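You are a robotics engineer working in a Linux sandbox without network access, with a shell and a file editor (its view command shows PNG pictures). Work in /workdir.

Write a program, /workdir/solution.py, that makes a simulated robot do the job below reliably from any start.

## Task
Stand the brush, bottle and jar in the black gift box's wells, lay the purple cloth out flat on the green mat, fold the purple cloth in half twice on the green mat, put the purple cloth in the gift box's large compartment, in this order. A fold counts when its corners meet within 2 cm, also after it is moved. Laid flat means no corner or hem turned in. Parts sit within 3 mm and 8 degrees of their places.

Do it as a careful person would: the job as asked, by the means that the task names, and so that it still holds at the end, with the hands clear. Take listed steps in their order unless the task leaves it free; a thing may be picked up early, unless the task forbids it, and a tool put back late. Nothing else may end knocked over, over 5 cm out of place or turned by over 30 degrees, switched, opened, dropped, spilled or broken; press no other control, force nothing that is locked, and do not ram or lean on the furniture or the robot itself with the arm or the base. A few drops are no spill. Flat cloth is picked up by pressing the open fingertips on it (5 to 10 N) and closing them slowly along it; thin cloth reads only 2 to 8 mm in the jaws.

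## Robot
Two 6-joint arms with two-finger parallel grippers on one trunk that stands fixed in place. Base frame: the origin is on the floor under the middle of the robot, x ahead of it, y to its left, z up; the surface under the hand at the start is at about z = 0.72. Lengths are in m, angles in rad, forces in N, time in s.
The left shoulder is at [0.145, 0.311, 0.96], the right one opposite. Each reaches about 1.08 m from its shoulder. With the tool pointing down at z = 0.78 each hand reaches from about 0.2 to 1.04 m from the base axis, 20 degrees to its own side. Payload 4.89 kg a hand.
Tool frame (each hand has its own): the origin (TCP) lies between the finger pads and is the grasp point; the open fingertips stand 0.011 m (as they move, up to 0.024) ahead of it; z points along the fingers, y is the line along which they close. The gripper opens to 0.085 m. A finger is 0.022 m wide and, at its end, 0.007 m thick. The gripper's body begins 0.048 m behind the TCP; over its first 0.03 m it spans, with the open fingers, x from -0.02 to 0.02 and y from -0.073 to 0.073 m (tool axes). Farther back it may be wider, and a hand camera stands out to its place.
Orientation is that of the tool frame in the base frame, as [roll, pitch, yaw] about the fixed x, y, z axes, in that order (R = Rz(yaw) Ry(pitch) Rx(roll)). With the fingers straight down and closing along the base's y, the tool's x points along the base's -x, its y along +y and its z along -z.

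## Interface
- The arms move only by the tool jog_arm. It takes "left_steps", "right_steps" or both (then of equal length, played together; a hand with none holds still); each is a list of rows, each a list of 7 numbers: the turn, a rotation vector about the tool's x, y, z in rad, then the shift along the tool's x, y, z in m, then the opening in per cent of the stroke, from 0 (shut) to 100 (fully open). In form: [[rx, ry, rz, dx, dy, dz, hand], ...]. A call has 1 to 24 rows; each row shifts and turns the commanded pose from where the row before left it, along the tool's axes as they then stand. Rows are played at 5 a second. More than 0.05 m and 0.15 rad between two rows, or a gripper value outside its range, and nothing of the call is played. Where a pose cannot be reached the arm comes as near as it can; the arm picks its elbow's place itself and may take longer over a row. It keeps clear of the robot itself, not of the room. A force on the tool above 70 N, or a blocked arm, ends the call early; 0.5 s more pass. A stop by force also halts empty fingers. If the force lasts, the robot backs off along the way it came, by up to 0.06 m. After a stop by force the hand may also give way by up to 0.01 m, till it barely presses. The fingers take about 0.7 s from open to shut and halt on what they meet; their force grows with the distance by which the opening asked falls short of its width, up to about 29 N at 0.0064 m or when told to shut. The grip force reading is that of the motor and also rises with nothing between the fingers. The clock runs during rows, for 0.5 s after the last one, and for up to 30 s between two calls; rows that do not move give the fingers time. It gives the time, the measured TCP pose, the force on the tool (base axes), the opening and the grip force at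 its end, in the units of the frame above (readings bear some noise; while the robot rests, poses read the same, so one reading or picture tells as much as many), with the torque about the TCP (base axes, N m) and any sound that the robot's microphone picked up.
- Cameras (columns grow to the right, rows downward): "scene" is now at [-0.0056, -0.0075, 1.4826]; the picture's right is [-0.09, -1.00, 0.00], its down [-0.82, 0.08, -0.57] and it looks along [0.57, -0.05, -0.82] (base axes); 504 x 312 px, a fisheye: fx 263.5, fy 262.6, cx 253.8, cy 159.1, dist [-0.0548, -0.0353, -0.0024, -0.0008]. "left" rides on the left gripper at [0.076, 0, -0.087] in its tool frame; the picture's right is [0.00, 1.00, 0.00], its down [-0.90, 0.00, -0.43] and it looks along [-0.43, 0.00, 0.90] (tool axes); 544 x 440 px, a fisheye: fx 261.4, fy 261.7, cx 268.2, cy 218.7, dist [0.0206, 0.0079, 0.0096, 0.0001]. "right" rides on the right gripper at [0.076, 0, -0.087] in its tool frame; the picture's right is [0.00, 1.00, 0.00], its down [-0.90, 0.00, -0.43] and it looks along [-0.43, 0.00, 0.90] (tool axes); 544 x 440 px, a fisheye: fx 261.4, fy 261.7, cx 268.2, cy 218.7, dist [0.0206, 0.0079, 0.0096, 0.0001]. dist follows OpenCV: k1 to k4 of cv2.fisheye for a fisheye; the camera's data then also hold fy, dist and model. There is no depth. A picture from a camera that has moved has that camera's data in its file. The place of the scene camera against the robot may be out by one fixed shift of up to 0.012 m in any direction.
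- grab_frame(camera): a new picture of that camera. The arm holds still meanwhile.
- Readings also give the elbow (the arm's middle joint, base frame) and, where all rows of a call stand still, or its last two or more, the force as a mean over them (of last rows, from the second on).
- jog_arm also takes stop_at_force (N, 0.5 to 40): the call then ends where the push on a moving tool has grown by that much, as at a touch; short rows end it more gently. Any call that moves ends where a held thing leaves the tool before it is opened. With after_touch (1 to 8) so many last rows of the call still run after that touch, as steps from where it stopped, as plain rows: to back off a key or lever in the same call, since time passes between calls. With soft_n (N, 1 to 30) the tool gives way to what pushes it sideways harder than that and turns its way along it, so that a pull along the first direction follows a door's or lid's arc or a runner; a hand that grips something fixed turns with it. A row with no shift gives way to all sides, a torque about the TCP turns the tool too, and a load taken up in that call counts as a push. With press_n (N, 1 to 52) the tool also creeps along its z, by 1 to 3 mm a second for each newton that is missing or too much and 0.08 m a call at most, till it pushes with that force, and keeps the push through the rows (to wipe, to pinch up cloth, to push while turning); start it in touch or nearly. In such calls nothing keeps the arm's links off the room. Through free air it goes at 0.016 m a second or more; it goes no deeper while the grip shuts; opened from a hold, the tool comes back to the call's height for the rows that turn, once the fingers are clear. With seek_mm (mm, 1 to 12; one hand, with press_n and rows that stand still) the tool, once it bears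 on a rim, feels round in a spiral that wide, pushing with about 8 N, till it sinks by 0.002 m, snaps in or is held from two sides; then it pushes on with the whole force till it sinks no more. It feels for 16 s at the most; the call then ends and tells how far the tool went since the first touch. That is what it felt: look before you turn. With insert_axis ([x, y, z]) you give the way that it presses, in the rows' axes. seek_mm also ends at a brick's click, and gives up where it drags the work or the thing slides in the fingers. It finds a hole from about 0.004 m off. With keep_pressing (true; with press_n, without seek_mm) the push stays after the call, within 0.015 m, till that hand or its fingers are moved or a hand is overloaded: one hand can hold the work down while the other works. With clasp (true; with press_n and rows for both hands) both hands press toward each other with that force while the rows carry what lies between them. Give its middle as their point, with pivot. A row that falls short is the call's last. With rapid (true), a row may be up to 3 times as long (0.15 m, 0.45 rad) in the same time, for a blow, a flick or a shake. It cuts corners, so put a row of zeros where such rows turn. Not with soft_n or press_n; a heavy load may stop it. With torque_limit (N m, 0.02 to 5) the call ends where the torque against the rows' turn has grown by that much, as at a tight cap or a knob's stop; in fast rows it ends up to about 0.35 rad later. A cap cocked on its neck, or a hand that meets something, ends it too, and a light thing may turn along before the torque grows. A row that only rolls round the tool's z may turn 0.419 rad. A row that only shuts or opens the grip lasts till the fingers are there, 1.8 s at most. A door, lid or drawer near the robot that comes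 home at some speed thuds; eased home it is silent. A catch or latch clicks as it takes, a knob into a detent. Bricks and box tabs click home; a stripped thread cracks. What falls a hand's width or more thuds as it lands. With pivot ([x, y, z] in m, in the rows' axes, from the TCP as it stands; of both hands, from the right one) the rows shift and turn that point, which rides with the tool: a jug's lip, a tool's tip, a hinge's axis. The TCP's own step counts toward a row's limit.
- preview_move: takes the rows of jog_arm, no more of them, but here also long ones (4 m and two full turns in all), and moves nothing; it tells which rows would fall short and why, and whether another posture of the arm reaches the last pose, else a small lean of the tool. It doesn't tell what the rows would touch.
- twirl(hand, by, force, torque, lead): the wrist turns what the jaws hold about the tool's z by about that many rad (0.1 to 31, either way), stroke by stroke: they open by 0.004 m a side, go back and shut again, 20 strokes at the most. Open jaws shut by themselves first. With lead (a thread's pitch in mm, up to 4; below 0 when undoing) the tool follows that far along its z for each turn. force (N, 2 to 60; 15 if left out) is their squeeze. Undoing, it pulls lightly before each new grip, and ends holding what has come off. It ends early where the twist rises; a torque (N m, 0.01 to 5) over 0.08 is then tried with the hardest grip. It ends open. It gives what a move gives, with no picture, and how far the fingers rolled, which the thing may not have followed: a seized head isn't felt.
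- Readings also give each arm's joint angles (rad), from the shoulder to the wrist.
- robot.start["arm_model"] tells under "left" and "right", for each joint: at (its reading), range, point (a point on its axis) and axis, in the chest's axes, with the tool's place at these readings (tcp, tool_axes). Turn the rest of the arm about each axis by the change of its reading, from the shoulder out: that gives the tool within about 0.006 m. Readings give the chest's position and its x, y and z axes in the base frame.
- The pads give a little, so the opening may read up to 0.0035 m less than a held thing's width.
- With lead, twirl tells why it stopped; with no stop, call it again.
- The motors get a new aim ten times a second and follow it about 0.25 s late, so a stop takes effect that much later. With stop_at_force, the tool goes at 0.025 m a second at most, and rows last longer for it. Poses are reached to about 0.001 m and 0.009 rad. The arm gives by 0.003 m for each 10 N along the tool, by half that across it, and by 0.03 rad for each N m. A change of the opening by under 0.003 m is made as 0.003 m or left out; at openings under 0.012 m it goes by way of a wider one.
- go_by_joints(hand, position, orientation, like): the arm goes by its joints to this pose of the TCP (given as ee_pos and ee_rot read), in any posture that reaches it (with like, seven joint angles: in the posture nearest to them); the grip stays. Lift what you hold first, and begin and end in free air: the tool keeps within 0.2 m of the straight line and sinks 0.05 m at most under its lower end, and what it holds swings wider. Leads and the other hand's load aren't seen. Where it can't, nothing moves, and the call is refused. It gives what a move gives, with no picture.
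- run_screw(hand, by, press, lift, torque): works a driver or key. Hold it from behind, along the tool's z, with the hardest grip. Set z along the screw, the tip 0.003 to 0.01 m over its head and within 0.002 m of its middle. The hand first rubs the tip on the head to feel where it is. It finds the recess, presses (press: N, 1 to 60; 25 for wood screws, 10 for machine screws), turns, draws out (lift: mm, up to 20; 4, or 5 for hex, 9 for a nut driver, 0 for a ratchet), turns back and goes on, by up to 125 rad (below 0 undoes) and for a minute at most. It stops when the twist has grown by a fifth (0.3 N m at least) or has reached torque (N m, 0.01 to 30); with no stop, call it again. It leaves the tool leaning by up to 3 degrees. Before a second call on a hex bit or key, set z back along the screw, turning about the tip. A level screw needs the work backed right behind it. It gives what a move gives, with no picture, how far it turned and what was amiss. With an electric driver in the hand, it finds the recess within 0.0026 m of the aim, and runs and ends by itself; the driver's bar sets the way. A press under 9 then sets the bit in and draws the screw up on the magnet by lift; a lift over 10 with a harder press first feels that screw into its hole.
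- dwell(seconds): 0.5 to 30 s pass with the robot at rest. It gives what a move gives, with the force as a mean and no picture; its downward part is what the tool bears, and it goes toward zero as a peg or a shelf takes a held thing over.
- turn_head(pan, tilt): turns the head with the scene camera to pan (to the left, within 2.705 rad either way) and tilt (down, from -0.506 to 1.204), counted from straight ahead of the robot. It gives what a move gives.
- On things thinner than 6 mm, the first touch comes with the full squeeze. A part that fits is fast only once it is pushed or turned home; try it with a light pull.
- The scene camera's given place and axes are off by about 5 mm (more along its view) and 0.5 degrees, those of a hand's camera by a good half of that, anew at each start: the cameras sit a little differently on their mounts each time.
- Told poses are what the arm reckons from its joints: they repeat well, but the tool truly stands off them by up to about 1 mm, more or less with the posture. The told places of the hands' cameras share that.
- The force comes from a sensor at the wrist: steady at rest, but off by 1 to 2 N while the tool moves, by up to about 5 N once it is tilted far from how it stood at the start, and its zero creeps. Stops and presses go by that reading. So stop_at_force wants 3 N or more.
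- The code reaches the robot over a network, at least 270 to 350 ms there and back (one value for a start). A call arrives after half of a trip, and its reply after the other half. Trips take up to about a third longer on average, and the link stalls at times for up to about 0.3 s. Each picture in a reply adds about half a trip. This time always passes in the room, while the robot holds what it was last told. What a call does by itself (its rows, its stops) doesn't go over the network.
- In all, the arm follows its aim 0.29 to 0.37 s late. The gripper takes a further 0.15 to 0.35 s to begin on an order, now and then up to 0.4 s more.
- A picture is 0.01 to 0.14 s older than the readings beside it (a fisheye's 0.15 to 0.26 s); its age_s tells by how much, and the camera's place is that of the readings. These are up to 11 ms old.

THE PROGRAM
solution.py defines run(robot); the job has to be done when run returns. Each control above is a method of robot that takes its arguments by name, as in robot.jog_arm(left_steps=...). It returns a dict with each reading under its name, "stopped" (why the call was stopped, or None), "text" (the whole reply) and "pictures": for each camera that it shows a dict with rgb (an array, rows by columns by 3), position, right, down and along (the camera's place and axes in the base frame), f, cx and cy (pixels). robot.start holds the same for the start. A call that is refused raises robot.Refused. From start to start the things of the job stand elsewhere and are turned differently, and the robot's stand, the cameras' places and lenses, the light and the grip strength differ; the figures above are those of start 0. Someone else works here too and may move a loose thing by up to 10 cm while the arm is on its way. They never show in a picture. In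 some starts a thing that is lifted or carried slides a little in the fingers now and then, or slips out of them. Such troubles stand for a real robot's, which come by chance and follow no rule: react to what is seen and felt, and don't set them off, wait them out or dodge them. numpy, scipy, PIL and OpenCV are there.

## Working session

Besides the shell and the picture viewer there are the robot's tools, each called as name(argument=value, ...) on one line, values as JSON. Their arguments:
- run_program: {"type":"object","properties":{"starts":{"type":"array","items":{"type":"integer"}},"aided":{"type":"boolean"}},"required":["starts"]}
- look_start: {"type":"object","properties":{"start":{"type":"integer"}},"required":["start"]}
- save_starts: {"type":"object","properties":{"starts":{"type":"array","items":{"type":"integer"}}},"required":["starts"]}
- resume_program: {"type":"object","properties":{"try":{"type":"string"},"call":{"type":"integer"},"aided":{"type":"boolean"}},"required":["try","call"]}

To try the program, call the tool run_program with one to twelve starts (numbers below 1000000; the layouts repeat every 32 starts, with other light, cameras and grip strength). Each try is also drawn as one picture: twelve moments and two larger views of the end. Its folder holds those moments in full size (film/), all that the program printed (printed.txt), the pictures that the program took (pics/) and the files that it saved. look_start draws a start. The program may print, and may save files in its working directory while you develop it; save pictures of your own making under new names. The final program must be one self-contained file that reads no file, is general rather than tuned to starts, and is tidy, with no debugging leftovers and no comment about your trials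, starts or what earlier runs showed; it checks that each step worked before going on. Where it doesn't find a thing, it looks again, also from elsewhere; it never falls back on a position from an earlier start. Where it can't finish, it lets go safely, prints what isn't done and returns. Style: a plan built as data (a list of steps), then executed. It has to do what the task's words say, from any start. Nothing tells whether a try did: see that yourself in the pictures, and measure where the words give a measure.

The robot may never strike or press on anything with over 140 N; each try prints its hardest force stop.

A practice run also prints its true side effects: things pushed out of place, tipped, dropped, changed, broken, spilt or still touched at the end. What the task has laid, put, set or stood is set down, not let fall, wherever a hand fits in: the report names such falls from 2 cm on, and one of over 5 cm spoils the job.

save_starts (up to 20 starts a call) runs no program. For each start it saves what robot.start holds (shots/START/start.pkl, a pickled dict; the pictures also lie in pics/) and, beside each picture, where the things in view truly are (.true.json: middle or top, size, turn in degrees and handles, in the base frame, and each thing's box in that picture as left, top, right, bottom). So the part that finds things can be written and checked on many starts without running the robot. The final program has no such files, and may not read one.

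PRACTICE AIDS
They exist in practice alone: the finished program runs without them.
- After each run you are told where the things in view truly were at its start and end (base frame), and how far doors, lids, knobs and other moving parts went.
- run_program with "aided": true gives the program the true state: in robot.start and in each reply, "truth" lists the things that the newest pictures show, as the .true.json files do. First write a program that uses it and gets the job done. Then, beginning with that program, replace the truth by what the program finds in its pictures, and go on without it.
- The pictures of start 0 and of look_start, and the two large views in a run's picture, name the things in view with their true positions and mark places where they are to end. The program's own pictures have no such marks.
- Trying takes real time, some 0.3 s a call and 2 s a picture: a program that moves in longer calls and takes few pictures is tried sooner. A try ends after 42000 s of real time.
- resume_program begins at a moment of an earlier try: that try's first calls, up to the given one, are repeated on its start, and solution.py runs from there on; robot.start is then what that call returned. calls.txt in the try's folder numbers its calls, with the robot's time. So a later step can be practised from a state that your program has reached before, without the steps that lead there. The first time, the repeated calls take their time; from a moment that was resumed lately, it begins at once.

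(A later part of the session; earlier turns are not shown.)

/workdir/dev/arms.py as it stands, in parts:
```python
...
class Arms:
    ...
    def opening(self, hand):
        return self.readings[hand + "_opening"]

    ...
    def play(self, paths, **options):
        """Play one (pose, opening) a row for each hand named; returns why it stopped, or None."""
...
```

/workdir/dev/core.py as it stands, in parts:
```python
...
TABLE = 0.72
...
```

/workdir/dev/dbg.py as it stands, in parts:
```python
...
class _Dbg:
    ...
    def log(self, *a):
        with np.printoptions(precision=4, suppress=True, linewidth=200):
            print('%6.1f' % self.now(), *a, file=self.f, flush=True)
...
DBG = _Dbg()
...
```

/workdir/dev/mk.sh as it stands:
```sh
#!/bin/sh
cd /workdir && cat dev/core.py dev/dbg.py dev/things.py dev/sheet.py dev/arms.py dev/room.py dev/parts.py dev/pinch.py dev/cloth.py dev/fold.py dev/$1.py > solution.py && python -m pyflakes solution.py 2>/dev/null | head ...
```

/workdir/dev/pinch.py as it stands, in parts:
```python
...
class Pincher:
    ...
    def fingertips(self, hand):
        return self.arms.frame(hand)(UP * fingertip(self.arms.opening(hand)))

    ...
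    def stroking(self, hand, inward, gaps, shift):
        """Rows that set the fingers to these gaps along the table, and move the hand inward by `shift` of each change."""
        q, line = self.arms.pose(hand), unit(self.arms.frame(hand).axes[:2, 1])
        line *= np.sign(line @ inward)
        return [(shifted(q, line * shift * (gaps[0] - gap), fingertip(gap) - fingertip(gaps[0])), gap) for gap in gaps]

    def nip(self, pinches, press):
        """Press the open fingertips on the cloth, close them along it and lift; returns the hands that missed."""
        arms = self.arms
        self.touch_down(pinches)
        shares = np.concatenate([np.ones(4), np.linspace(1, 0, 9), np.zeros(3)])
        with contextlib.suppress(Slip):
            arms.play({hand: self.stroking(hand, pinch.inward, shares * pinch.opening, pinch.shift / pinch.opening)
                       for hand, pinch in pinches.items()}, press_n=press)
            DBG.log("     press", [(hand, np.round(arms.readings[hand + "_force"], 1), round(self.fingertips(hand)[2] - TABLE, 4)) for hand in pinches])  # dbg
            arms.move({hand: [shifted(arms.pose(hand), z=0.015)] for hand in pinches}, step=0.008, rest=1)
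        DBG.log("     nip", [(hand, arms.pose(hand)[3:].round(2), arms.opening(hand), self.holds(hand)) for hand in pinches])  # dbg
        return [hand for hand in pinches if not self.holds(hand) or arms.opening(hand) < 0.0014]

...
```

```bash
cd /workdir && grep -h -B1 -A2 "held thing left" runs/016_start*/log.txt | cut -c1-170 | head -70; sed -n 1,233p dev/arms.py
```

```text
 444.8      taut right opening 0.0023 [[0, -4, -5], [-4, 211, -12]]
 463.9 stopped stopped in row 2 (right hand): the held thing left the tool; the commanded pose is now the measured one
 463.9 TROUBLE it slipped from the fingers
 468.6 rough v 41 open 0.95 top 20 sides [280 279 281 270] [[-130, 146, 3], [-120, -134, 4], [159, -123, 1], [140, 157, 8]]
--
 664.0      taut right opening 0.0023 [[13, -7, -17], [-25, -4, -210]]
 682.8 stopped stopped in row 2 (right hand): the held thing left the tool; the commanded pose is now the measured one
 682.8 TROUBLE it slipped from the fingers
 682.8 real 4053.850210428238

# ---------------------------------------------------------------- the arms

STROKE = 0.085


def fingertip(opening):
    """How far the fingertips stand ahead of the TCP."""
    return 0.024 - 0.013 * (max(opening - 0.01, 0) / 0.075) ** 2


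def gripper_blocks(opening):
    """The gripper with its camera as blocks (low and high corner) in the tool's frame, for y >= 0."""
    tip, gap = fingertip(opening), opening / 2
    return np.array([[(-0.011, gap, tip - 0.038), (0.011, gap + 0.0075, tip)],
                     [(-0.014, gap, tip - 0.045), (0.014, gap + 0.016, tip - 0.026)],
                     [(-0.02, gap, -0.048), (0.02, gap + 0.031, tip - 0.045)],
                     [(-0.02, 0, -0.078), (0.02, max(gap + 0.031, 0.06), -0.048)],
                     [(-0.042, 0, -0.3), (0.042, 0.046, -0.078)],
                     [(0.04, 0, -0.13), (0.1, 0.025, -0.078)]])


def clearance(q, opening, points):
    """How far a gripper at q keeps from the points, and (but for its fingertips) from the table."""
    blocks, tool = gripper_blocks(opening), frame_of(q)
    middles, halves = blocks.mean(1), (blocks[:, 1] - blocks[:, 0]) / 2
    upward = tool.axes[2] * (1, np.sign(-tool.axes[2, 1]), 1)
    above = (q[2] + middles @ upward - halves @ np.abs(upward))[1:].min() - TABLE
    local = tool.inverse()(points)
    local[:, 1] = np.abs(local[:, 1])
    outside = np.abs(local[:, None] - middles) - halves
    apart = np.linalg.norm(np.maximum(outside, 0), axis=2) + np.minimum(outside.max(2), 0)
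    return min(above - 0.01, apart.min(initial=1.0))


class Slip(Trouble):
    """What a hand held has left it."""


class Arms:
    """Both arms, moved through poses in the base frame."""

    UPPER_ARM, FOREARM = 0.425, 0.3922
    REACH = 0.800            # shoulder to first wrist joint, a little short of a straight elbow
    FOLDED = 0.165           # the same with the elbow bent as far as it goes
    WRIST_SIDE, WRIST_OUT, WRIST_BACK = 0.1333, 0.0997, 0.242
    ROLL = 2.9

    def __init__(self, robot):
        self.robot = robot
        self.readings = dict(robot.start)
        self.grip = {hand: STROKE for hand in HANDS}
        self.mount = {camera: np.zeros(6) for camera in HANDS + ("scene",)}
        chest = np.array(robot.start["chest position"])
        self.shoulder = {hand: chest + robot.start["arm_model"][hand]["point"][0] for hand in HANDS}

    def call(self, control, **arguments):
        try:
            reply = getattr(self.robot, control)(**arguments)
        except self.robot.Refused as refusal:
            raise Trouble(f"{control} was refused: {refusal}") from None
        self.readings.update(reply)
        DBG.note(reply)  # dbg
        return reply

    def look(self, camera):
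        picture = self.call("grab_frame", camera=camera)["pictures"][camera]
        view = View(picture, self.opening(camera) if camera in HANDS else None).remounted(self.mount[camera])
        DBG.saw(self, camera, view)  # dbg
        return view

    def place(self, hand):
        return np.array(self.readings[hand + "_ee_pos"], float)

    def frame(self, hand):
        return Frame(self.place(hand), Rotation.from_euler("xyz", self.readings[hand + "_ee_rot"]).as_matrix())

    def opening(self, hand):
        return self.readings[hand + "_opening"]

    def squeeze(self, hand):
        return self.readings[hand + "_grasp_force"]

    def pose(self, hand):
        q = pose_of(self.frame(hand))
        roll = self.readings[hand + "_joint angles"][6] * (1 if hand == "left" else -1)
        about = self.posture(hand, q)[0] + roll
        q[3] = about + wrap(q[3] - about)
        return q

    def posture(self, hand, q):
        """The way the arm points with the hand at q, and how far out and up its forearm ends."""
        along = frame_of(q).axes[:, 2]
        wrist = q[:3] - self.WRIST_BACK * along - self.shoulder[hand]
        side = self.WRIST_SIDE * (1 if hand == "left" else -1)
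        azimuth = bearing(wrist) + np.arcsin(np.clip(side / length(wrist[:2]), -1, 1))
        joint = wrist - self.WRIST_OUT * unit(np.cross(along, at_height(leftward(heading(azimuth)), 0)))
        return azimuth, np.array([joint[:2] @ heading(azimuth), joint[2]])

    def stretch(self, hand, q):
        """By how much q is too far for the arm."""
        return length(self.posture(hand, q)[1]) - self.REACH

    def cramp(self, hand, q):
        """By how much q is too near for the arm."""
        return self.FOLDED - length(self.posture(hand, q)[1])

    def links(self, hand, q):
        """Points along the arm, from the shoulder to the wrist, with the hand at q."""
        azimuth, end = self.posture(hand, q)
        span = length(end)
        rise = np.arccos(np.clip((self.UPPER_ARM ** 2 + span ** 2 - self.FOREARM ** 2) / (2 * self.UPPER_ARM * span), -1, 1))
        in_plane = np.linspace(self.UPPER_ARM * heading(bearing(end) + rise), end, 6)
        points = self.shoulder[hand] + in_plane @ np.array([at_height(heading(azimuth), 0), UP])
        aside = at_height(leftward(heading(azimuth)), 0) * self.WRIST_SIDE * (-1 if hand == "left" else 1)
        upper_arm = np.linspace(self.shoulder[hand], points[0], 4) + aside
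        return np.vstack([upper_arm, points, points[-1] + aside / 2, points[-1] + aside, frame_of(q)(-UP * self.WRIST_BACK)])

    def apart(self, poses):
        """How much room is left between the two arms with the hands at these poses."""
        gripper = np.array([(0, 0, 0), (0, 0.04, -0.06), (0, -0.04, -0.06), (0.08, 0, -0.1), (0, 0, -0.16)])
        radii = np.append(np.full(13, 0.065), [0.03, 0.04, 0.04, 0.04, 0.055])
        first, second = (np.vstack([self.links(hand, q), frame_of(q)(gripper)]) for hand, q in poses.items())
        return (np.linalg.norm(first[:, None] - second, axis=2) - radii[:, None] - radii).min()

    def azimuth(self, hand, xy):
        return self.posture(hand, pose(xy, TABLE))[0]

    def unwound(self, hand, q, period=2 * np.pi):
        """Of the poses that do the same as q, the one that turns the wrist least."""
        ahead = self.posture(hand, q)[0]
        return shifted(q, yaw=ahead + wrap(q[3] - ahead, period) - q[3])

    def twist(self, hand, q):
        return abs(q[3] - self.posture(hand, q)[0])

    def leaned(self, hand, q, way=None, most=1.2):
        """q, leaning further (outward, or along `way`) just enough to be reached; None if that fails."""
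        way = unit(q[:2] - self.shoulder[hand][:2]) if way is None else way

        def excess(lean):
            return self.stretch(hand, q + pose((0, 0), 0, 0, way * lean))
        if excess(0.0) <= 0:
            return q
        if excess(most) > 0:
            return None
        return q + pose((0, 0), 0, 0, way * optimize.brentq(excess, 0.0, most, xtol=1e-3))

    def drawn_in(self, hand, q):
        """q, drawn toward the shoulder as far as the arm needs to reach it."""
        inward = unit(self.shoulder[hand][:2] - q[:2])
        return next((near for near in (shifted(q, inward * by) for by in np.arange(0, 0.3, 0.01)) if self.stretch(hand, near) <= 0), q)

    def within_reach(self, hand, q):
        """The nearest pose to q that the arm reaches: leaning outward, and drawn in if that is too little."""
        inward = unit(self.shoulder[hand][:2] - q[:2])
        q = q + pose((0, 0), 0, 0, inward * np.clip(self.cramp(hand, q) / self.WRIST_BACK, 0, 0.5))
        most = max(1.2 - length(q[4:]), 0.01)
        for step in range(150):
            reached = self.leaned(hand, shifted(q, inward * 0.004 * step), most=most)
            if reached is not None:
                ahead = self.posture(hand, reached)[0]
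                return shifted(reached, yaw=np.clip(q[3], ahead - self.ROLL, ahead + self.ROLL) - q[3])
        return q

    def play(self, paths, **options):
        """Play one (pose, opening) a row for each hand named; returns why it stopped, or None."""
        rows = {hand: [] for hand in paths}
        for hand, path in paths.items():
            before = self.frame(hand)
            for q, opening in path:
                step = before.inverse() * frame_of(q)
                rows[hand].append([*Rotation.from_matrix(step.axes).as_rotvec(), *step.place, 100 * opening / STROKE])
                before = frame_of(q)
        count = len(next(iter(rows.values())))
        for first in range(0, count, 24):
            reply = self.call("jog_arm", **{hand + "_steps": rows[hand][first:first + 24] for hand in rows}, **options)
            for hand in rows:
                self.grip[hand] = paths[hand][min(first + 24, count) - 1][1]
            if reply.get("stopped"):
                "as much as was asked" in reply["stopped"] or DBG.log("stopped", reply["stopped"][:130])  # dbg
                return reply["stopped"]
        return None

    def paths(self, routes, step=0.045):
        """Each hand's poses, row by row and in step with the other, from where it is through its route."""
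        paths = {hand: [self.pose(hand)] for hand in routes}
        for leg in range(max(len(route) for route in routes.values())):
            ends = {hand: (paths[hand][-1], route[min(leg, len(route) - 1)]) for hand, route in routes.items()}
            count = 1
            while True:
                legs = {hand: [self.within_reach(hand, a + (b - a) * i / count) for i in range(1, count + 1)]
                        for hand, (a, b) in ends.items()}
                jumps = np.concatenate([np.diff([ends[hand][0]] + legs[hand], axis=0) for hand in legs])
                over = max(np.linalg.norm(jumps[:, :3], axis=1).max() / step,
                           np.linalg.norm(jumps[:, 3:], axis=1).max() / 0.135)
                if over <= 1 or count > 200:
                    break
                count = max(count + 1, int(count * over))
            for hand in routes:
                paths[hand] += legs[hand]
        return paths

    def least_gap(self, routes):
        """How near these routes bring the arms to each other, where that is nearer than they are."""
        still, paths = {hand: self.pose(hand) for hand in HANDS}, self.paths(routes)
        gaps = np.array([self.apart({**still, **dict(zip(paths, row))}) for row in zip(*paths.values())])
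        return gaps[gaps < gaps[0] - 0.01].min(initial=np.inf)

    def move(self, routes, grips=None, step=0.045, rest=0, **options):
        """Take each hand named through its list of poses; returns why it stopped, or None."""
        grips, paths = {**self.grip, **(grips or {})}, self.paths(routes, step)
        if self.least_gap(routes) < -0.025:
            raise Trouble("the arms would get in each other's way")
        paths = {hand: path[1:] + [path[-1]] * rest for hand, path in paths.items()}
        stopped = self.play({hand: [(q, grips[hand]) for q in path] for hand, path in paths.items()}, **options)
        if stopped and "left the tool" in stopped:
            raise Slip("it slipped from the fingers")
        shortfall = max(length(self.place(hand) - paths[hand][-1][:3]) for hand in paths)
        if shortfall > 0.006 and not stopped: DBG.log("SHORT", {h: (np.round(self.pose(h), 3), np.round(paths[h][-1], 3)) for h in paths}, self.readings["text"][:200])  # dbg
        if shortfall > 0.02 and "stop_at_force" not in options:
            raise Trouble("an arm was held up on its way")
        return stopped

    def go(self, hand, *route, grip=None, **options):
        return self.move({hand: route}, None if grip is None else {hand: grip}, **options)

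    def set_grips(self, grips, rows=2):
        return self.play({hand: [(self.pose(hand), grip)] * rows for hand, grip in grips.items()})

    def raised(self, hand, z):
        """The hand's pose, lifted to z if it is lower."""
        return shifted(self.pose(hand), z=max(0.0, z - self.place(hand)[2]))
```

```bash
cd /workdir && python - <<'EOF'
p='dev/pinch.py'; s=open(p).read()
old='''        with contextlib.suppress(Slip):
            arms.play({hand: self.stroking(hand, pinch.inward, shares * pinch.opening, pinch.shift / pinch.opening)
                       for hand, pinch in pinches.items()}, press_n=press)
            DBG.log("     press", [(hand, np.round(arms.readings[hand + "_force"], 1), round(self.fingertips(hand)[2] - TABLE, 4)) for hand in pinches])  # dbg
'''
new='''        for _ in range(2):
            if not arms.play({hand: self.stroking(hand, pinch.inward, shares * min(arms.opening(hand), pinch.opening), pinch.shift / pinch.opening)
                              for hand, pinch in pinches.items()}, press_n=press):
                break
        DBG.log("     press", [(hand, np.round(arms.readings[hand + "_force"], 1), round(self.fingertips(hand)[2] - TABLE, 4)) for hand in pinches])  # dbg
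        with contextlib.suppress(Slip):
'''
assert old in s
open(p,'w').write(s.replace(old,new))
EOF
sh dev/mk.sh e12; timeout 500 python t/mock.py 0 4 2>&1 | tail -8
```

```text
0 ok 0 t 452 flat 0.032 0.21 | iron 0.004 0.21 | f1 0.009 0.00 | f2 0.055 0.15 | stow 0.314 0.02 short 0.007 work [ 0.5  -0.28] mat [ 0.76 -0.26] [ 0.73 -0.22] 16
4 ok 0 t 438 flat 0.030 0.11 | iron 0.035 0.21 | f1 0.036 0.00 | f2 0.055 0.15 | stow 0.312 0.00 short 0 work [0.5  0.05] mat [0.44 0.01] [ 0.47 -0.  ] 13
```

run_program(starts=[0,3,4,6,9,10,16,19,20,23,25,31], aided=true)

```text
start 0: the program ran to its end; ended at 1191 s after 444 calls; force stops 0; side effects: none; picture: runs/018_start0/film.png
truly, at the start (base frame, m): black gift box middle [0.73, 0.13, 0.743], turned 90.0 degrees; velvet brush middle [0.896, -0.034, 0.742], turned 61.0 degrees; cleaner bottle middle [0.88, 0.171, 0.766], turned -15.0 degrees; purple cloth middle [0.537, -0.596, 0.741], its own corners [[0.641, -0.587, 0.721], [0.548, -0.605, 0.721], [0.419, -0.675, 0.73], [0.581, -0.542, 0.73]], 18% lying open; green mat top [0.76, -0.26, 0.72], turned 90.0 degrees; gift box's large compartment top [0.73, 0.085, 0.732], turned 90.0 degrees; paperback book middle [0.528, 0.63, 0.93], turned 90.0 degrees; paperback book middle [0.533, 0.632, 0.906], turned 94.0 degrees; paperback book middle [0.528, 0.627, 0.879], turned 91.0 degrees; paperback book middle [0.528, 0.628, 0.852], turned 91.0 degrees; orange t-shirt middle [0.459, 0.352, 0.752], its own corners (two of the hem, then the upper outer ends) [[0.455, 0.431, 0.721], [0.463, 0.359, 0.721], [0.361, 0.303, 0.721], [0.536, 0.407, 0.721]], the middle of its top edge [0.437, 0.268, 0.725], 20% lying open
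truly, at the end (base frame, m): black gift box middle [0.732, 0.132, 0.743], turned 90.0 degrees; velvet brush middle [0.699, 0.227, 0.751], turned 90.0 degrees; cleaner bottle middle [0.793, 0.206, 0.774], turned 3.0 degrees; stylus gel jar middle [0.793, 0.252, 0.748], turned 43.0 degrees; purple cloth middle [0.738, -0.193, 0.722], its own corners [[0.597, -0.039, 0.725], [0.889, -0.053, 0.721], [0.879, -0.346, 0.721], [0.587, -0.335, 0.725]], 99% lying open; green mat top [0.76, -0.26, 0.72], turned 90.0 degrees; gift box's large compartment top [0.732, 0.087, 0.732], turned 90.0 degrees; care set board middle [0.785, 0.131, 0.724], turned 90.0 degrees

start 3: the program ran to its end; ended at 1183 s after 454 calls; force stops 0; side effects: none; picture: runs/018_start3/film.png
truly, at the start (base frame, m): black gift box middle [0.723, 0.077, 0.743], turned 97.0 degrees; velvet brush middle [0.894, 0.087, 0.743], turned -68.0 degrees; cleaner bottle middle [0.876, -0.115, 0.736], turned 7.0 degrees; stylus gel jar middle [0.877, 0.161, 0.74], turned -37.0 degrees; purple cloth middle [0.559, -0.629, 0.741], its own corners [[0.664, -0.627, 0.725], [0.551, -0.63, 0.721], [0.482, -0.718, 0.721], [0.586, -0.542, 0.73]], 20% lying open; green mat top [0.76, -0.31, 0.72], turned 90.0 degrees; gift box's large compartment top [0.728, 0.032, 0.732], turned 97.0 degrees; orange t-shirt middle [0.459, 0.302, 0.752], its own corners (two of the hem, then the upper outer ends) [[0.455, 0.381, 0.721], [0.463, 0.309, 0.721], [0.361, 0.253, 0.721], [0.536, 0.357, 0.721]], the middle of its top edge [0.437, 0.218, 0.725], 20% lying open; care set board middle [0.777, 0.084, 0.724], turned 97.0 degrees
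truly, at the end (base frame, m): black gift box middle [0.723, 0.078, 0.743], turned 97.0 degrees; velvet brush middle [0.678, 0.169, 0.751], turned -83.0 degrees; cleaner bottle middle [0.774, 0.159, 0.774], turned 55.0 degrees; stylus gel jar middle [0.768, 0.205, 0.748], turned -108.0 degrees; purple cloth middle [0.433, -0.399, 0.724], its own corners [[0.394, -0.184, 0.728], [0.321, -0.463, 0.724], [0.592, -0.538, 0.745], [0.322, -0.461, 0.721]], 47% lying open; green mat top [0.76, -0.31, 0.72], turned 90.0 degrees; gift box's large compartment top [0.728, 0.034, 0.732], turned 97.0 degrees

start 4: the program ran to its end; ended at 1207 s after 473 calls; force stops 0; side effects: none; picture: runs/018_start4/film.png
truly, at the start (base frame, m): black gift box middle [0.513, -0.368, 0.743], turned -93.0 degrees; velvet brush middle [0.376, -0.25, 0.743], turned -173.0 degrees; cleaner bottle middle [0.329, -0.432, 0.766], turned 108.0 degrees; stylus gel jar middle [0.341, -0.353, 0.74], turned 72.0 degrees; purple cloth middle [0.636, 0.308, 0.742], its own corners [[0.543, 0.268, 0.721], [0.634, 0.323, 0.721], [0.65, 0.391, 0.722], [0.638, 0.231, 0.721]], 21% lying open; green mat top [0.44, 0.01, 0.72], turned -90.0 degrees; gift box's large compartment top [0.515, -0.323, 0.732], turned -93.0 degrees; care set board middle [0.458, -0.366, 0.724], turned -93.0 degrees; orange t-shirt middle [0.741, -0.602, 0.752], its own corners (two of the hem, then the upper outer ends) [[0.745, -0.681, 0.721], [0.737, -0.609, 0.721], [0.839, -0.553, 0.721], [0.664, -0.657, 0.721]], the middle of its top edge [0.763, -0.518, 0.725], 20% lying open
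truly, at the end (base frame, m): black gift box middle [0.511, -0.369, 0.743], turned -93.0 degrees; velvet brush middle [0.541, -0.466, 0.751], turned -92.0 degrees; cleaner bottle middle [0.448, -0.44, 0.774], turned 120.0 degrees; purple cloth middle [0.627, 0.035, 0.724], its own corners [[0.664, 0.243, 0.724], [0.527, 0.066, 0.731], [0.652, -0.171, 0.721], [0.499, 0.014, 0.726]], 49% lying open; green mat top [0.44, 0.01, 0.72], turned -90.0 degrees; gift box's large compartment top [0.513, -0.324, 0.732], turned -93.0 degrees; care set board middle [0.458, -0.366, 0.724], turned -93.0 degrees; orange t-shirt middle [0.741, -0.602, 0.752], its own corners (two of the hem, then the upper outer ends) [[0.745, -0.681, 0.721], [0.737, -0.609, 0.721], [0.839, -0.553, 0.721], [0.664, -0.657, 0.721]], the middle of its top edge [0.763, -0.518, 0.725], 20% lying open
truly, parts that move: white carton back bottom flap turns from 90 (shut) to 0 (open) degrees: 0 at the start, 0 to 0 on the way, 0 at the end; white carton front bottom flap turns from 90 (shut) to 0 (open) degrees: 0 at the start, 0 to 0 on the way, 0 at the end; white carton left bottom flap turns from 90 (shut) to 0 (open) degrees: 0 at the start, 0 to 0 on the way, 0 at the end

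start 6: the program ran to its end; ended at 1211 s after 485 calls; force stops 0; side effects: none; picture: runs/018_start6/film.png
truly, at the start (base frame, m): black gift box middle [0.563, -0.51, 0.743], turned 175.0 degrees; velvet brush middle [0.354, -0.377, 0.743], turned -169.0 degrees; cleaner bottle middle [0.32, -0.554, 0.766], turned 84.0 degrees; stylus gel jar middle [0.283, -0.6, 0.74], turned -83.0 degrees; purple cloth middle [0.705, 0.205, 0.742], its own corners [[0.595, 0.204, 0.725], [0.707, 0.201, 0.721], [0.806, 0.305, 0.722], [0.644, 0.17, 0.751]], 20% lying open; green mat top [0.44, -0.09, 0.72], turned -90.0 degrees; gift box's large compartment top [0.608, -0.515, 0.732], turned 175.0 degrees; paperback book middle [0.671, -0.98, 0.93], turned -90.0 degrees; paperback book middle [0.667, -0.982, 0.906], turned -86.0 degrees
truly, at the end (base frame, m): black gift box middle [0.563, -0.51, 0.743], turned 175.0 degrees; velvet brush middle [0.466, -0.535, 0.751], turned 175.0 degrees; cleaner bottle middle [0.495, -0.443, 0.774], turned 121.0 degrees; purple cloth middle [0.435, -0.008, 0.723], its own corners [[0.309, 0.134, 0.723], [0.531, 0.102, 0.721], [0.579, -0.147, 0.721], [0.33, -0.138, 0.729]], 90% lying open; gift box's large compartment top [0.608, -0.515, 0.732], turned 175.0 degrees; white carton left bottom flap middle [0.298, -0.12, 0.428], turned to 0.0 degrees (shut 90.0, open 0.0); care set board middle [0.412, -0.515, 0.724], turned -92.0 degrees; white carton back bottom flap middle [0.294, -0.305, 0.431], turned to 0.0 degrees (shut 90.0, open 0.0)
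truly, parts that move: white carton left bottom flap turns from 90 (shut) to 0 (open) degrees: 0 at the start, 0 to 0 on the way, 0 at the end; white carton back bottom flap turns from 90 (shut) to 0 (open) degrees: 0 at the start, 0 to 0 on the way, 0 at the end

start 9: the program ran to its end; ended at 1193 s after 459 calls; force stops 0; side effects: none; picture: runs/018_start9/film.png
truly, at the start (base frame, m): black gift box middle [0.562, -0.319, 0.743], turned 156.0 degrees; velvet brush middle [0.337, -0.239, 0.743], turned -16.0 degrees; cleaner bottle middle [0.335, -0.392, 0.766], turned -95.0 degrees; stylus gel jar middle [0.329, -0.471, 0.74], turned -95.0 degrees; purple cloth middle [0.7, 0.307, 0.743], its own corners [[0.605, 0.272, 0.721], [0.705, 0.296, 0.721], [0.753, 0.392, 0.725], [0.719, 0.233, 0.721]], 18% lying open; green mat top [0.44, 0.01, 0.72], turned -90.0 degrees; gift box's large compartment top [0.604, -0.337, 0.732], turned 156.0 degrees; orange t-shirt middle [0.741, -0.602, 0.752], its own corners (two of the hem, then the upper outer ends) [[0.745, -0.681, 0.721], [0.737, -0.609, 0.721], [0.839, -0.553, 0.721], [0.664, -0.657, 0.721]], the middle of its top edge [0.763, -0.518, 0.725], 20% lying open; care set board middle [0.456, -0.357, 0.724], turned -95.0 degrees
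truly, at the end (base frame, m): black gift box middle [0.563, -0.319, 0.743], turned 156.0 degrees; velvet brush middle [0.462, -0.312, 0.751], turned -23.0 degrees; cleaner bottle middle [0.52, -0.234, 0.774], turned -57.0 degrees; stylus gel jar middle [0.477, -0.216, 0.748], turned -137.0 degrees; purple cloth middle [0.482, 0.031, 0.722], its own corners [[0.625, -0.12, 0.721], [0.633, 0.173, 0.721], [0.338, 0.176, 0.721], [0.334, -0.112, 0.728]], 100% lying open; green mat top [0.44, 0.01, 0.72], turned -90.0 degrees; gift box's large compartment top [0.604, -0.337, 0.732], turned 156.0 degrees; care set board middle [0.456, -0.357, 0.724], turned -95.0 degrees
truly, parts that move: white carton back bottom flap turns from 90 (shut) to 0 (open) degrees: 0 at the start, 0 to 0 on the way, 0 at the end; white carton front bottom flap turns from 90 (shut) to 0 (open) degrees: 0 at the start, 0 to 0 on the way, 0 at the end; white carton left bottom flap turns from 90 (shut) to 0 (open) degrees: 0 at the start, 0 to 0 on the way, 0 at the end

start 10: the program ran to its end; ended at 1090 s after 411 calls; force stops 0; side effects: none; picture: runs/018_start10/film.png
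truly, at the start (base frame, m): black gift box middle [0.69, 0.172, 0.743], turned -87.0 degrees; velvet brush middle [0.903, 0.105, 0.743], turned -180.0 degrees; cleaner bottle middle [0.899, -0.031, 0.736], turned -2.0 degrees; stylus gel jar middle [0.859, 0.244, 0.74], turned 88.0 degrees; purple cloth middle [0.564, -0.538, 0.742], its own corners [[0.654, -0.496, 0.721], [0.551, -0.524, 0.721], [0.49, -0.629, 0.721], [0.544, -0.448, 0.725]], 19% lying open; green mat top [0.76, -0.21, 0.72], turned 90.0 degrees; gift box's large compartment top [0.688, 0.217, 0.732], turned -87.0 degrees; care set board middle [0.785, 0.18, 0.724], turned 90.0 degrees; orange t-shirt middle [0.459, 0.402, 0.752], its own corners (two of the hem, then the upper outer ends) [[0.455, 0.481, 0.721], [0.463, 0.409, 0.721], [0.361, 0.353, 0.721], [0.536, 0.457, 0.721]], the middle of its top edge [0.437, 0.318, 0.725], 20% lying open
truly, at the end (base frame, m): black gift box middle [0.699, 0.171, 0.743], turned -92.0 degrees; velvet brush middle [0.729, 0.074, 0.751], turned -92.0 degrees; cleaner bottle middle [0.637, 0.098, 0.774], turned 168.0 degrees; stylus gel jar middle [0.636, 0.052, 0.748], turned 4.0 degrees; purple cloth middle [0.738, 0.209, 0.75], its own corners [[0.771, 0.127, 0.733], [0.671, 0.196, 0.74], [0.647, 0.173, 0.733], [0.646, 0.159, 0.738]], 26% lying open; green mat top [0.76, -0.21, 0.72], turned 90.0 degrees; gift box's large compartment top [0.701, 0.216, 0.732], turned -92.0 degrees; care set board middle [0.785, 0.18, 0.724], turned 90.0 degrees; orange t-shirt middle [0.459, 0.402, 0.752], its own corners (two of the hem, then the upper outer ends) [[0.455, 0.481, 0.721], [0.463, 0.409, 0.721], [0.361, 0.353, 0.721], [0.536, 0.457, 0.721]],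 the middle of its top edge [0.437, 0.318, 0.725], 20% lying open

start 16: the program ran to its end; ended at 1344 s after 511 calls; force stops 0; side effects: none; picture: runs/018_start16/film.png
truly, at the start (base frame, m): black gift box middle [0.723, -0.01, 0.743], turned 82.0 degrees; velvet brush middle [0.87, -0.178, 0.743], turned -118.0 degrees; cleaner bottle middle [0.918, 0.026, 0.766], turned 174.0 degrees; stylus gel jar middle [0.91, 0.099, 0.74], turned 37.0 degrees; purple cloth middle [0.451, -0.755, 0.737], its own corners [[0.579, -0.744, 0.722], [0.472, -0.747, 0.721], [0.356, -0.854, 0.721], [0.448, -0.664, 0.721]], 30% lying open; green mat top [0.76, -0.41, 0.72], turned 90.0 degrees; gift box's large compartment top [0.717, -0.054, 0.732], turned 82.0 degrees; paperback book middle [0.528, 0.48, 0.93], turned 90.0 degrees; paperback book middle [0.533, 0.482, 0.906], turned 94.0 degrees; paperback book middle [0.528, 0.477, 0.879], turned 91.0 degrees; paperback book middle [0.528, 0.478, 0.852], turned 91.0 degrees; orange t-shirt middle [0.459, 0.202, 0.752], its own corners (two of the hem, then the upper outer ends) [[0.455, 0.281, 0.721], [0.463, 0.209, 0.721], [0.361, 0.153, 0.721], [0.536, 0.257, 0.721]], the middle of its top edge [0.437, 0.118, 0.725], 20% lying open
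truly, at the end (base frame, m): black gift box middle [0.727, 0.004, 0.743], turned 85.0 degrees; velvet brush middle [0.702, 0.101, 0.751], turned -94.0 degrees; cleaner bottle middle [0.793, 0.072, 0.774], turned 165.0 degrees; stylus gel jar middle [0.797, 0.118, 0.748], turned -59.0 degrees; purple cloth middle [0.714, -0.038, 0.739], its own corners [[0.67, -0.116, 0.733], [0.633, -0.072, 0.739], [0.628, -0.094, 0.733], [0.627, -0.094, 0.734]], 25% lying open; gift box's large compartment top [0.723, -0.041, 0.732], turned 85.0 degrees; care set board middle [0.783, 0.002, 0.724], turned 86.0 degrees; paperback book middle [0.528, 0.48, 0.93], turned 90.0 degrees; paperback book middle [0.533, 0.482, 0.906], turned 94.0 degrees; paperback book middle [0.528, 0.477, 0.879], turned 91.0 degrees; paperback book middle [0.528, 0.478, 0.852], turned 91.0 degrees; orange t-shirt middle [0.459, 0.202, 0.752], its own corners (two of the hem, then the upper outer ends) [[0.455, 0.281, 0.721], [0.463, 0.209, 0.721], [0.361, 0.153, 0.721], [0.536, 0.257, 0.721]], the middle of its top edge [0.437, 0.118, 0.725], 20% lying open

start 19: the program ran to its end; ended at 1092 s after 401 calls; force stops 0; side effects: none; picture: runs/018_start19/film.png
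truly, at the start (base frame, m): black gift box middle [0.73, -0.039, 0.743], turned 92.0 degrees; velvet brush middle [0.917, -0.118, 0.743], turned -169.0 degrees; cleaner bottle middle [0.937, 0.0, 0.766], turned 154.0 degrees; stylus gel jar middle [0.9, 0.094, 0.74], turned -51.0 degrees; purple cloth middle [0.58, -0.675, 0.74], its own corners [[0.721, -0.648, 0.727], [0.583, -0.673, 0.721], [0.52, -0.789, 0.721], [0.568, -0.591, 0.721]], 29% lying open; green mat top [0.81, -0.36, 0.72], turned 90.0 degrees; gift box's large compartment top [0.731, -0.084, 0.732], turned 92.0 degrees; paperback book middle [0.578, 0.53, 0.93], turned 90.0 degrees; paperback book middle [0.583, 0.532, 0.906], turned 94.0 degrees; paperback book middle [0.578, 0.527, 0.879], turned 91.0 degrees; paperback book middle [0.578, 0.528, 0.852], turned 91.0 degrees; orange t-shirt middle [0.509, 0.252, 0.752], its own corners (two of the hem, then the upper outer ends) [[0.505, 0.331, 0.721], [0.513, 0.259, 0.721], [0.411, 0.203, 0.721], [0.586, 0.307, 0.721]], the middle of its top edge [0.487, 0.168, 0.725], 20% lying open
truly, at the end (base frame, m): black gift box middle [0.73, -0.037, 0.743], turned 90.0 degrees; velvet brush middle [0.696, 0.059, 0.751], turned -90.0 degrees; cleaner bottle middle [0.786, -0.014, 0.753], turned -179.0 degrees; stylus gel jar middle [0.789, 0.083, 0.748], turned -118.0 degrees; purple cloth middle [0.802, -0.366, 0.722], its own corners [[0.648, -0.5, 0.724], [0.938, -0.52, 0.728], [0.958, -0.228, 0.721], [0.668, -0.21, 0.722]], 100% lying open; green mat top [0.81, -0.36, 0.72], turned 90.0 degrees; gift box's large compartment top [0.73, -0.082, 0.732], turned 90.0 degrees; care set board middle [0.801, 0.003, 0.724], turned 99.0 degrees

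start 20: the program ran to its end; ended at 1166 s after 463 calls; force stops 0; side effects: none; picture: runs/018_start20/film.png
truly, at the start (base frame, m): black gift box middle [0.675, 0.063, 0.743], turned 89.0 degrees; velvet brush middle [0.913, 0.026, 0.741], turned 73.0 degrees; cleaner bottle middle [0.871, 0.209, 0.766], turned 126.0 degrees; stylus gel jar middle [0.811, 0.245, 0.74], turned 2.0 degrees; purple cloth middle [0.501, -0.531, 0.743], its own corners [[0.612, -0.538, 0.726], [0.498, -0.522, 0.721], [0.406, -0.61, 0.722], [0.539, -0.47, 0.721]], 19% lying open; green mat top [0.76, -0.21, 0.72], turned 90.0 degrees; gift box's large compartment top [0.674, 0.018, 0.732], turned 89.0 degrees; care set board middle [0.762, 0.168, 0.724], turned 99.0 degrees; orange t-shirt middle [0.459, 0.402, 0.752], its own corners (two of the hem, then the upper outer ends) [[0.455, 0.481, 0.721], [0.463, 0.409, 0.721], [0.361, 0.353, 0.721], [0.536, 0.457, 0.721]], the middle of its top edge [0.437, 0.318, 0.725], 20% lying open
truly, at the end (base frame, m): black gift box middle [0.673, 0.066, 0.743], turned 85.0 degrees; velvet brush middle [0.647, 0.163, 0.751], turned 86.0 degrees; cleaner bottle middle [0.739, 0.134, 0.774], turned 109.0 degrees; stylus gel jar middle [0.742, 0.181, 0.748], turned -87.0 degrees; purple cloth middle [0.758, -0.008, 0.751], its own corners [[0.779, -0.116, 0.721], [0.745, 0.001, 0.764], [0.611, -0.039, 0.737], [0.853, -0.082, 0.724]], 29% lying open; green mat top [0.76, -0.21, 0.72], turned 90.0 degrees; gift box's large compartment top [0.669, 0.021, 0.732], turned 85.0 degrees; care set board middle [0.762, 0.168, 0.724], turned 99.0 degrees; orange t-shirt middle [0.459, 0.402, 0.752], its own corners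 (two of the hem, then the upper outer ends) [[0.455, 0.481, 0.721], [0.463, 0.409, 0.721], [0.361, 0.353, 0.721], [0.536, 0.457, 0.721]], the middle of its top edge [0.437, 0.318, 0.725], 20% lying open

start 23: the program ran to its end; ended at 1197 s after 452 calls; force stops 0; side effects: care cloth is still touched; picture: runs/018_start23/film.png
truly, at the start (base frame, m): black gift box middle [0.729, -0.042, 0.743], turned 84.0 degrees; velvet brush middle [0.85, -0.179, 0.743], turned 179.0 degrees; cleaner bottle middle [0.895, -0.014, 0.766], turned 62.0 degrees; stylus gel jar middle [0.875, 0.069, 0.74], turned -144.0 degrees; purple cloth middle [0.538, -0.7, 0.743], its own corners [[0.642, -0.651, 0.721], [0.532, -0.701, 0.721], [0.487, -0.81, 0.721], [0.504, -0.632, 0.721]], 18% lying open; green mat top [0.76, -0.41, 0.72], turned 90.0 degrees; gift box's large compartment top [0.724, -0.086, 0.732], turned 84.0 degrees; paperback book middle [0.528, 0.48, 0.93], turned 90.0 degrees; paperback book middle [0.533, 0.482, 0.906], turned 94.0 degrees; paperback book middle [0.528, 0.477, 0.879], turned 91.0 degrees; paperback book middle [0.528, 0.478, 0.852], turned 91.0 degrees; orange t-shirt middle [0.459, 0.202, 0.752], its own corners (two of the hem, then the upper outer ends) [[0.455, 0.281, 0.721], [0.463, 0.209, 0.721], [0.361, 0.153, 0.721], [0.536, 0.257, 0.721]], the middle of its top edge [0.437, 0.118, 0.725], 20% lying open
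truly, at the end (base frame, m): black gift box middle [0.729, -0.041, 0.743], turned 84.0 degrees; velvet brush middle [0.705, 0.058, 0.751], turned 84.0 degrees; cleaner bottle middle [0.797, 0.027, 0.774], turned 63.0 degrees; stylus gel jar middle [0.802, 0.072, 0.748], turned -82.0 degrees; purple cloth middle [0.714, -0.391, 0.729], its own corners [[0.564, -0.257, 0.721], [0.852, -0.245, 0.731], [0.857, -0.54, 0.722], [0.575, -0.529, 0.769]], 94% lying open; green mat top [0.76, -0.41, 0.72], turned 90.0 degrees; gift box's large compartment top [0.724, -0.085, 0.732], turned 84.0 degrees; care set board middle [0.784, -0.048, 0.724], turned 84.0 degrees

start 25: the program ran to its end; ended at 1100 s after 439 calls; force stops 2, the hardest at 70 N; side effects: none; picture: runs/018_start25/film.png
truly, at the start (base frame, m): black gift box middle [0.492, -0.672, 0.743], turned 102.0 degrees; velvet brush middle [0.357, -0.424, 0.743], turned -135.0 degrees; cleaner bottle middle [0.308, -0.692, 0.766], turned 123.0 degrees; stylus gel jar middle [0.33, -0.549, 0.74], turned 147.0 degrees; purple cloth middle [0.672, 0.102, 0.74], its own corners [[0.561, 0.078, 0.721], [0.658, 0.106, 0.721], [0.776, 0.203, 0.721], [0.645, 0.035, 0.743]], 21% lying open; green mat top [0.44, -0.19, 0.72], turned -90.0 degrees; gift box's large compartment top [0.501, -0.716, 0.732], turned 102.0 degrees; care set board middle [0.44, -0.572, 0.724], turned -92.0 degrees
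truly, at the end (base frame, m): black gift box middle [0.492, -0.673, 0.743], turned 102.0 degrees; velvet brush middle [0.438, -0.588, 0.751], turned -78.0 degrees; cleaner bottle middle [0.534, -0.588, 0.774], turned 164.0 degrees; stylus gel jar middle [0.525, -0.543, 0.748], turned 116.0 degrees; purple cloth middle [0.495, -0.725, 0.741], its own corners [[0.575, -0.78, 0.74], [0.558, -0.789, 0.733], [0.562, -0.793, 0.735], [0.56, -0.796, 0.736]], 23% lying open; green mat top [0.44, -0.19, 0.72], turned -90.0 degrees; gift box's large compartment top [0.501, -0.717, 0.732], turned 102.0 degrees; care set board middle [0.44, -0.572, 0.724], turned -92.0 degrees; orange t-shirt middle [0.741, -0.802, 0.752], its own corners (two of the hem, then the upper outer ends) [[0.745, -0.881, 0.721], [0.737, -0.809, 0.721], [0.839, -0.753, 0.721], [0.664, -0.857, 0.721]], the middle of its top edge [0.763, -0.718, 0.725], 20% lying open
truly, parts that move: white carton left bottom flap turns from 90 (shut) to 0 (open) degrees: 0 at the start, 0 to 0 on the way, 0 at the end; white carton back bottom flap turns from 90 (shut) to 0 (open) degrees: 0 at the start, 0 to 0 on the way, 0 at the end; white carton front bottom flap turns from 90 (shut) to 0 (open) degrees: 0 at the start, 0 to 0 on the way, 0 at the end

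start 31: the program ran to its end; ended at 1238 s after 501 calls; force stops 0; side effects: none; picture: runs/018_start31/film.png
truly, at the start (base frame, m): black gift box middle [0.901, -0.123, 0.743], turned -118.0 degrees; velvet brush middle [0.649, -0.219, 0.742], turned 34.0 degrees; cleaner bottle middle [0.752, -0.344, 0.766], turned -13.0 degrees; stylus gel jar middle [0.849, -0.429, 0.74], turned -45.0 degrees; purple cloth middle [0.527, 0.383, 0.739], its own corners [[0.468, 0.293, 0.721], [0.519, 0.368, 0.721], [0.529, 0.518, 0.721], [0.539, 0.314, 0.745]], 19% lying open; green mat top [0.587, 0.035, 0.72], turned -45.0 degrees; gift box's large compartment top [0.922, -0.083, 0.732], turned -118.0 degrees
truly, at the end (base frame, m): black gift box middle [0.901, -0.123, 0.743], turned -118.0 degrees; velvet brush middle [0.887, -0.223, 0.751], turned 62.0 degrees; cleaner bottle middle [0.813, -0.16, 0.774], turned -9.0 degrees; stylus gel jar middle [0.792, -0.2, 0.748], turned 22.0 degrees; purple cloth middle [0.931, -0.096, 0.739], its own corners [[0.845, -0.08, 0.74], [0.841, -0.127, 0.742], [0.836, -0.139, 0.733], [0.853, -0.118, 0.746]], 29% lying open; green mat top [0.587, 0.035, 0.72], turned -45.0 degrees; gift box's large compartment top [0.922, -0.083, 0.732], turned -118.0 degrees
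truly, parts that move: white carton left bottom flap turns from 90 (shut) to 0 (open) degrees: 0 at the start, 0 to 0 on the way, 0 at the end; white carton front bottom flap turns from 90 (shut) to 0 (open) degrees: 0 at the start, 0 to 0 on the way, 0 at the end; white carton back bottom flap turns from 90 (shut) to 0 (open) degrees: 0 at the start, 0 to 0 on the way, 0 at the end
```

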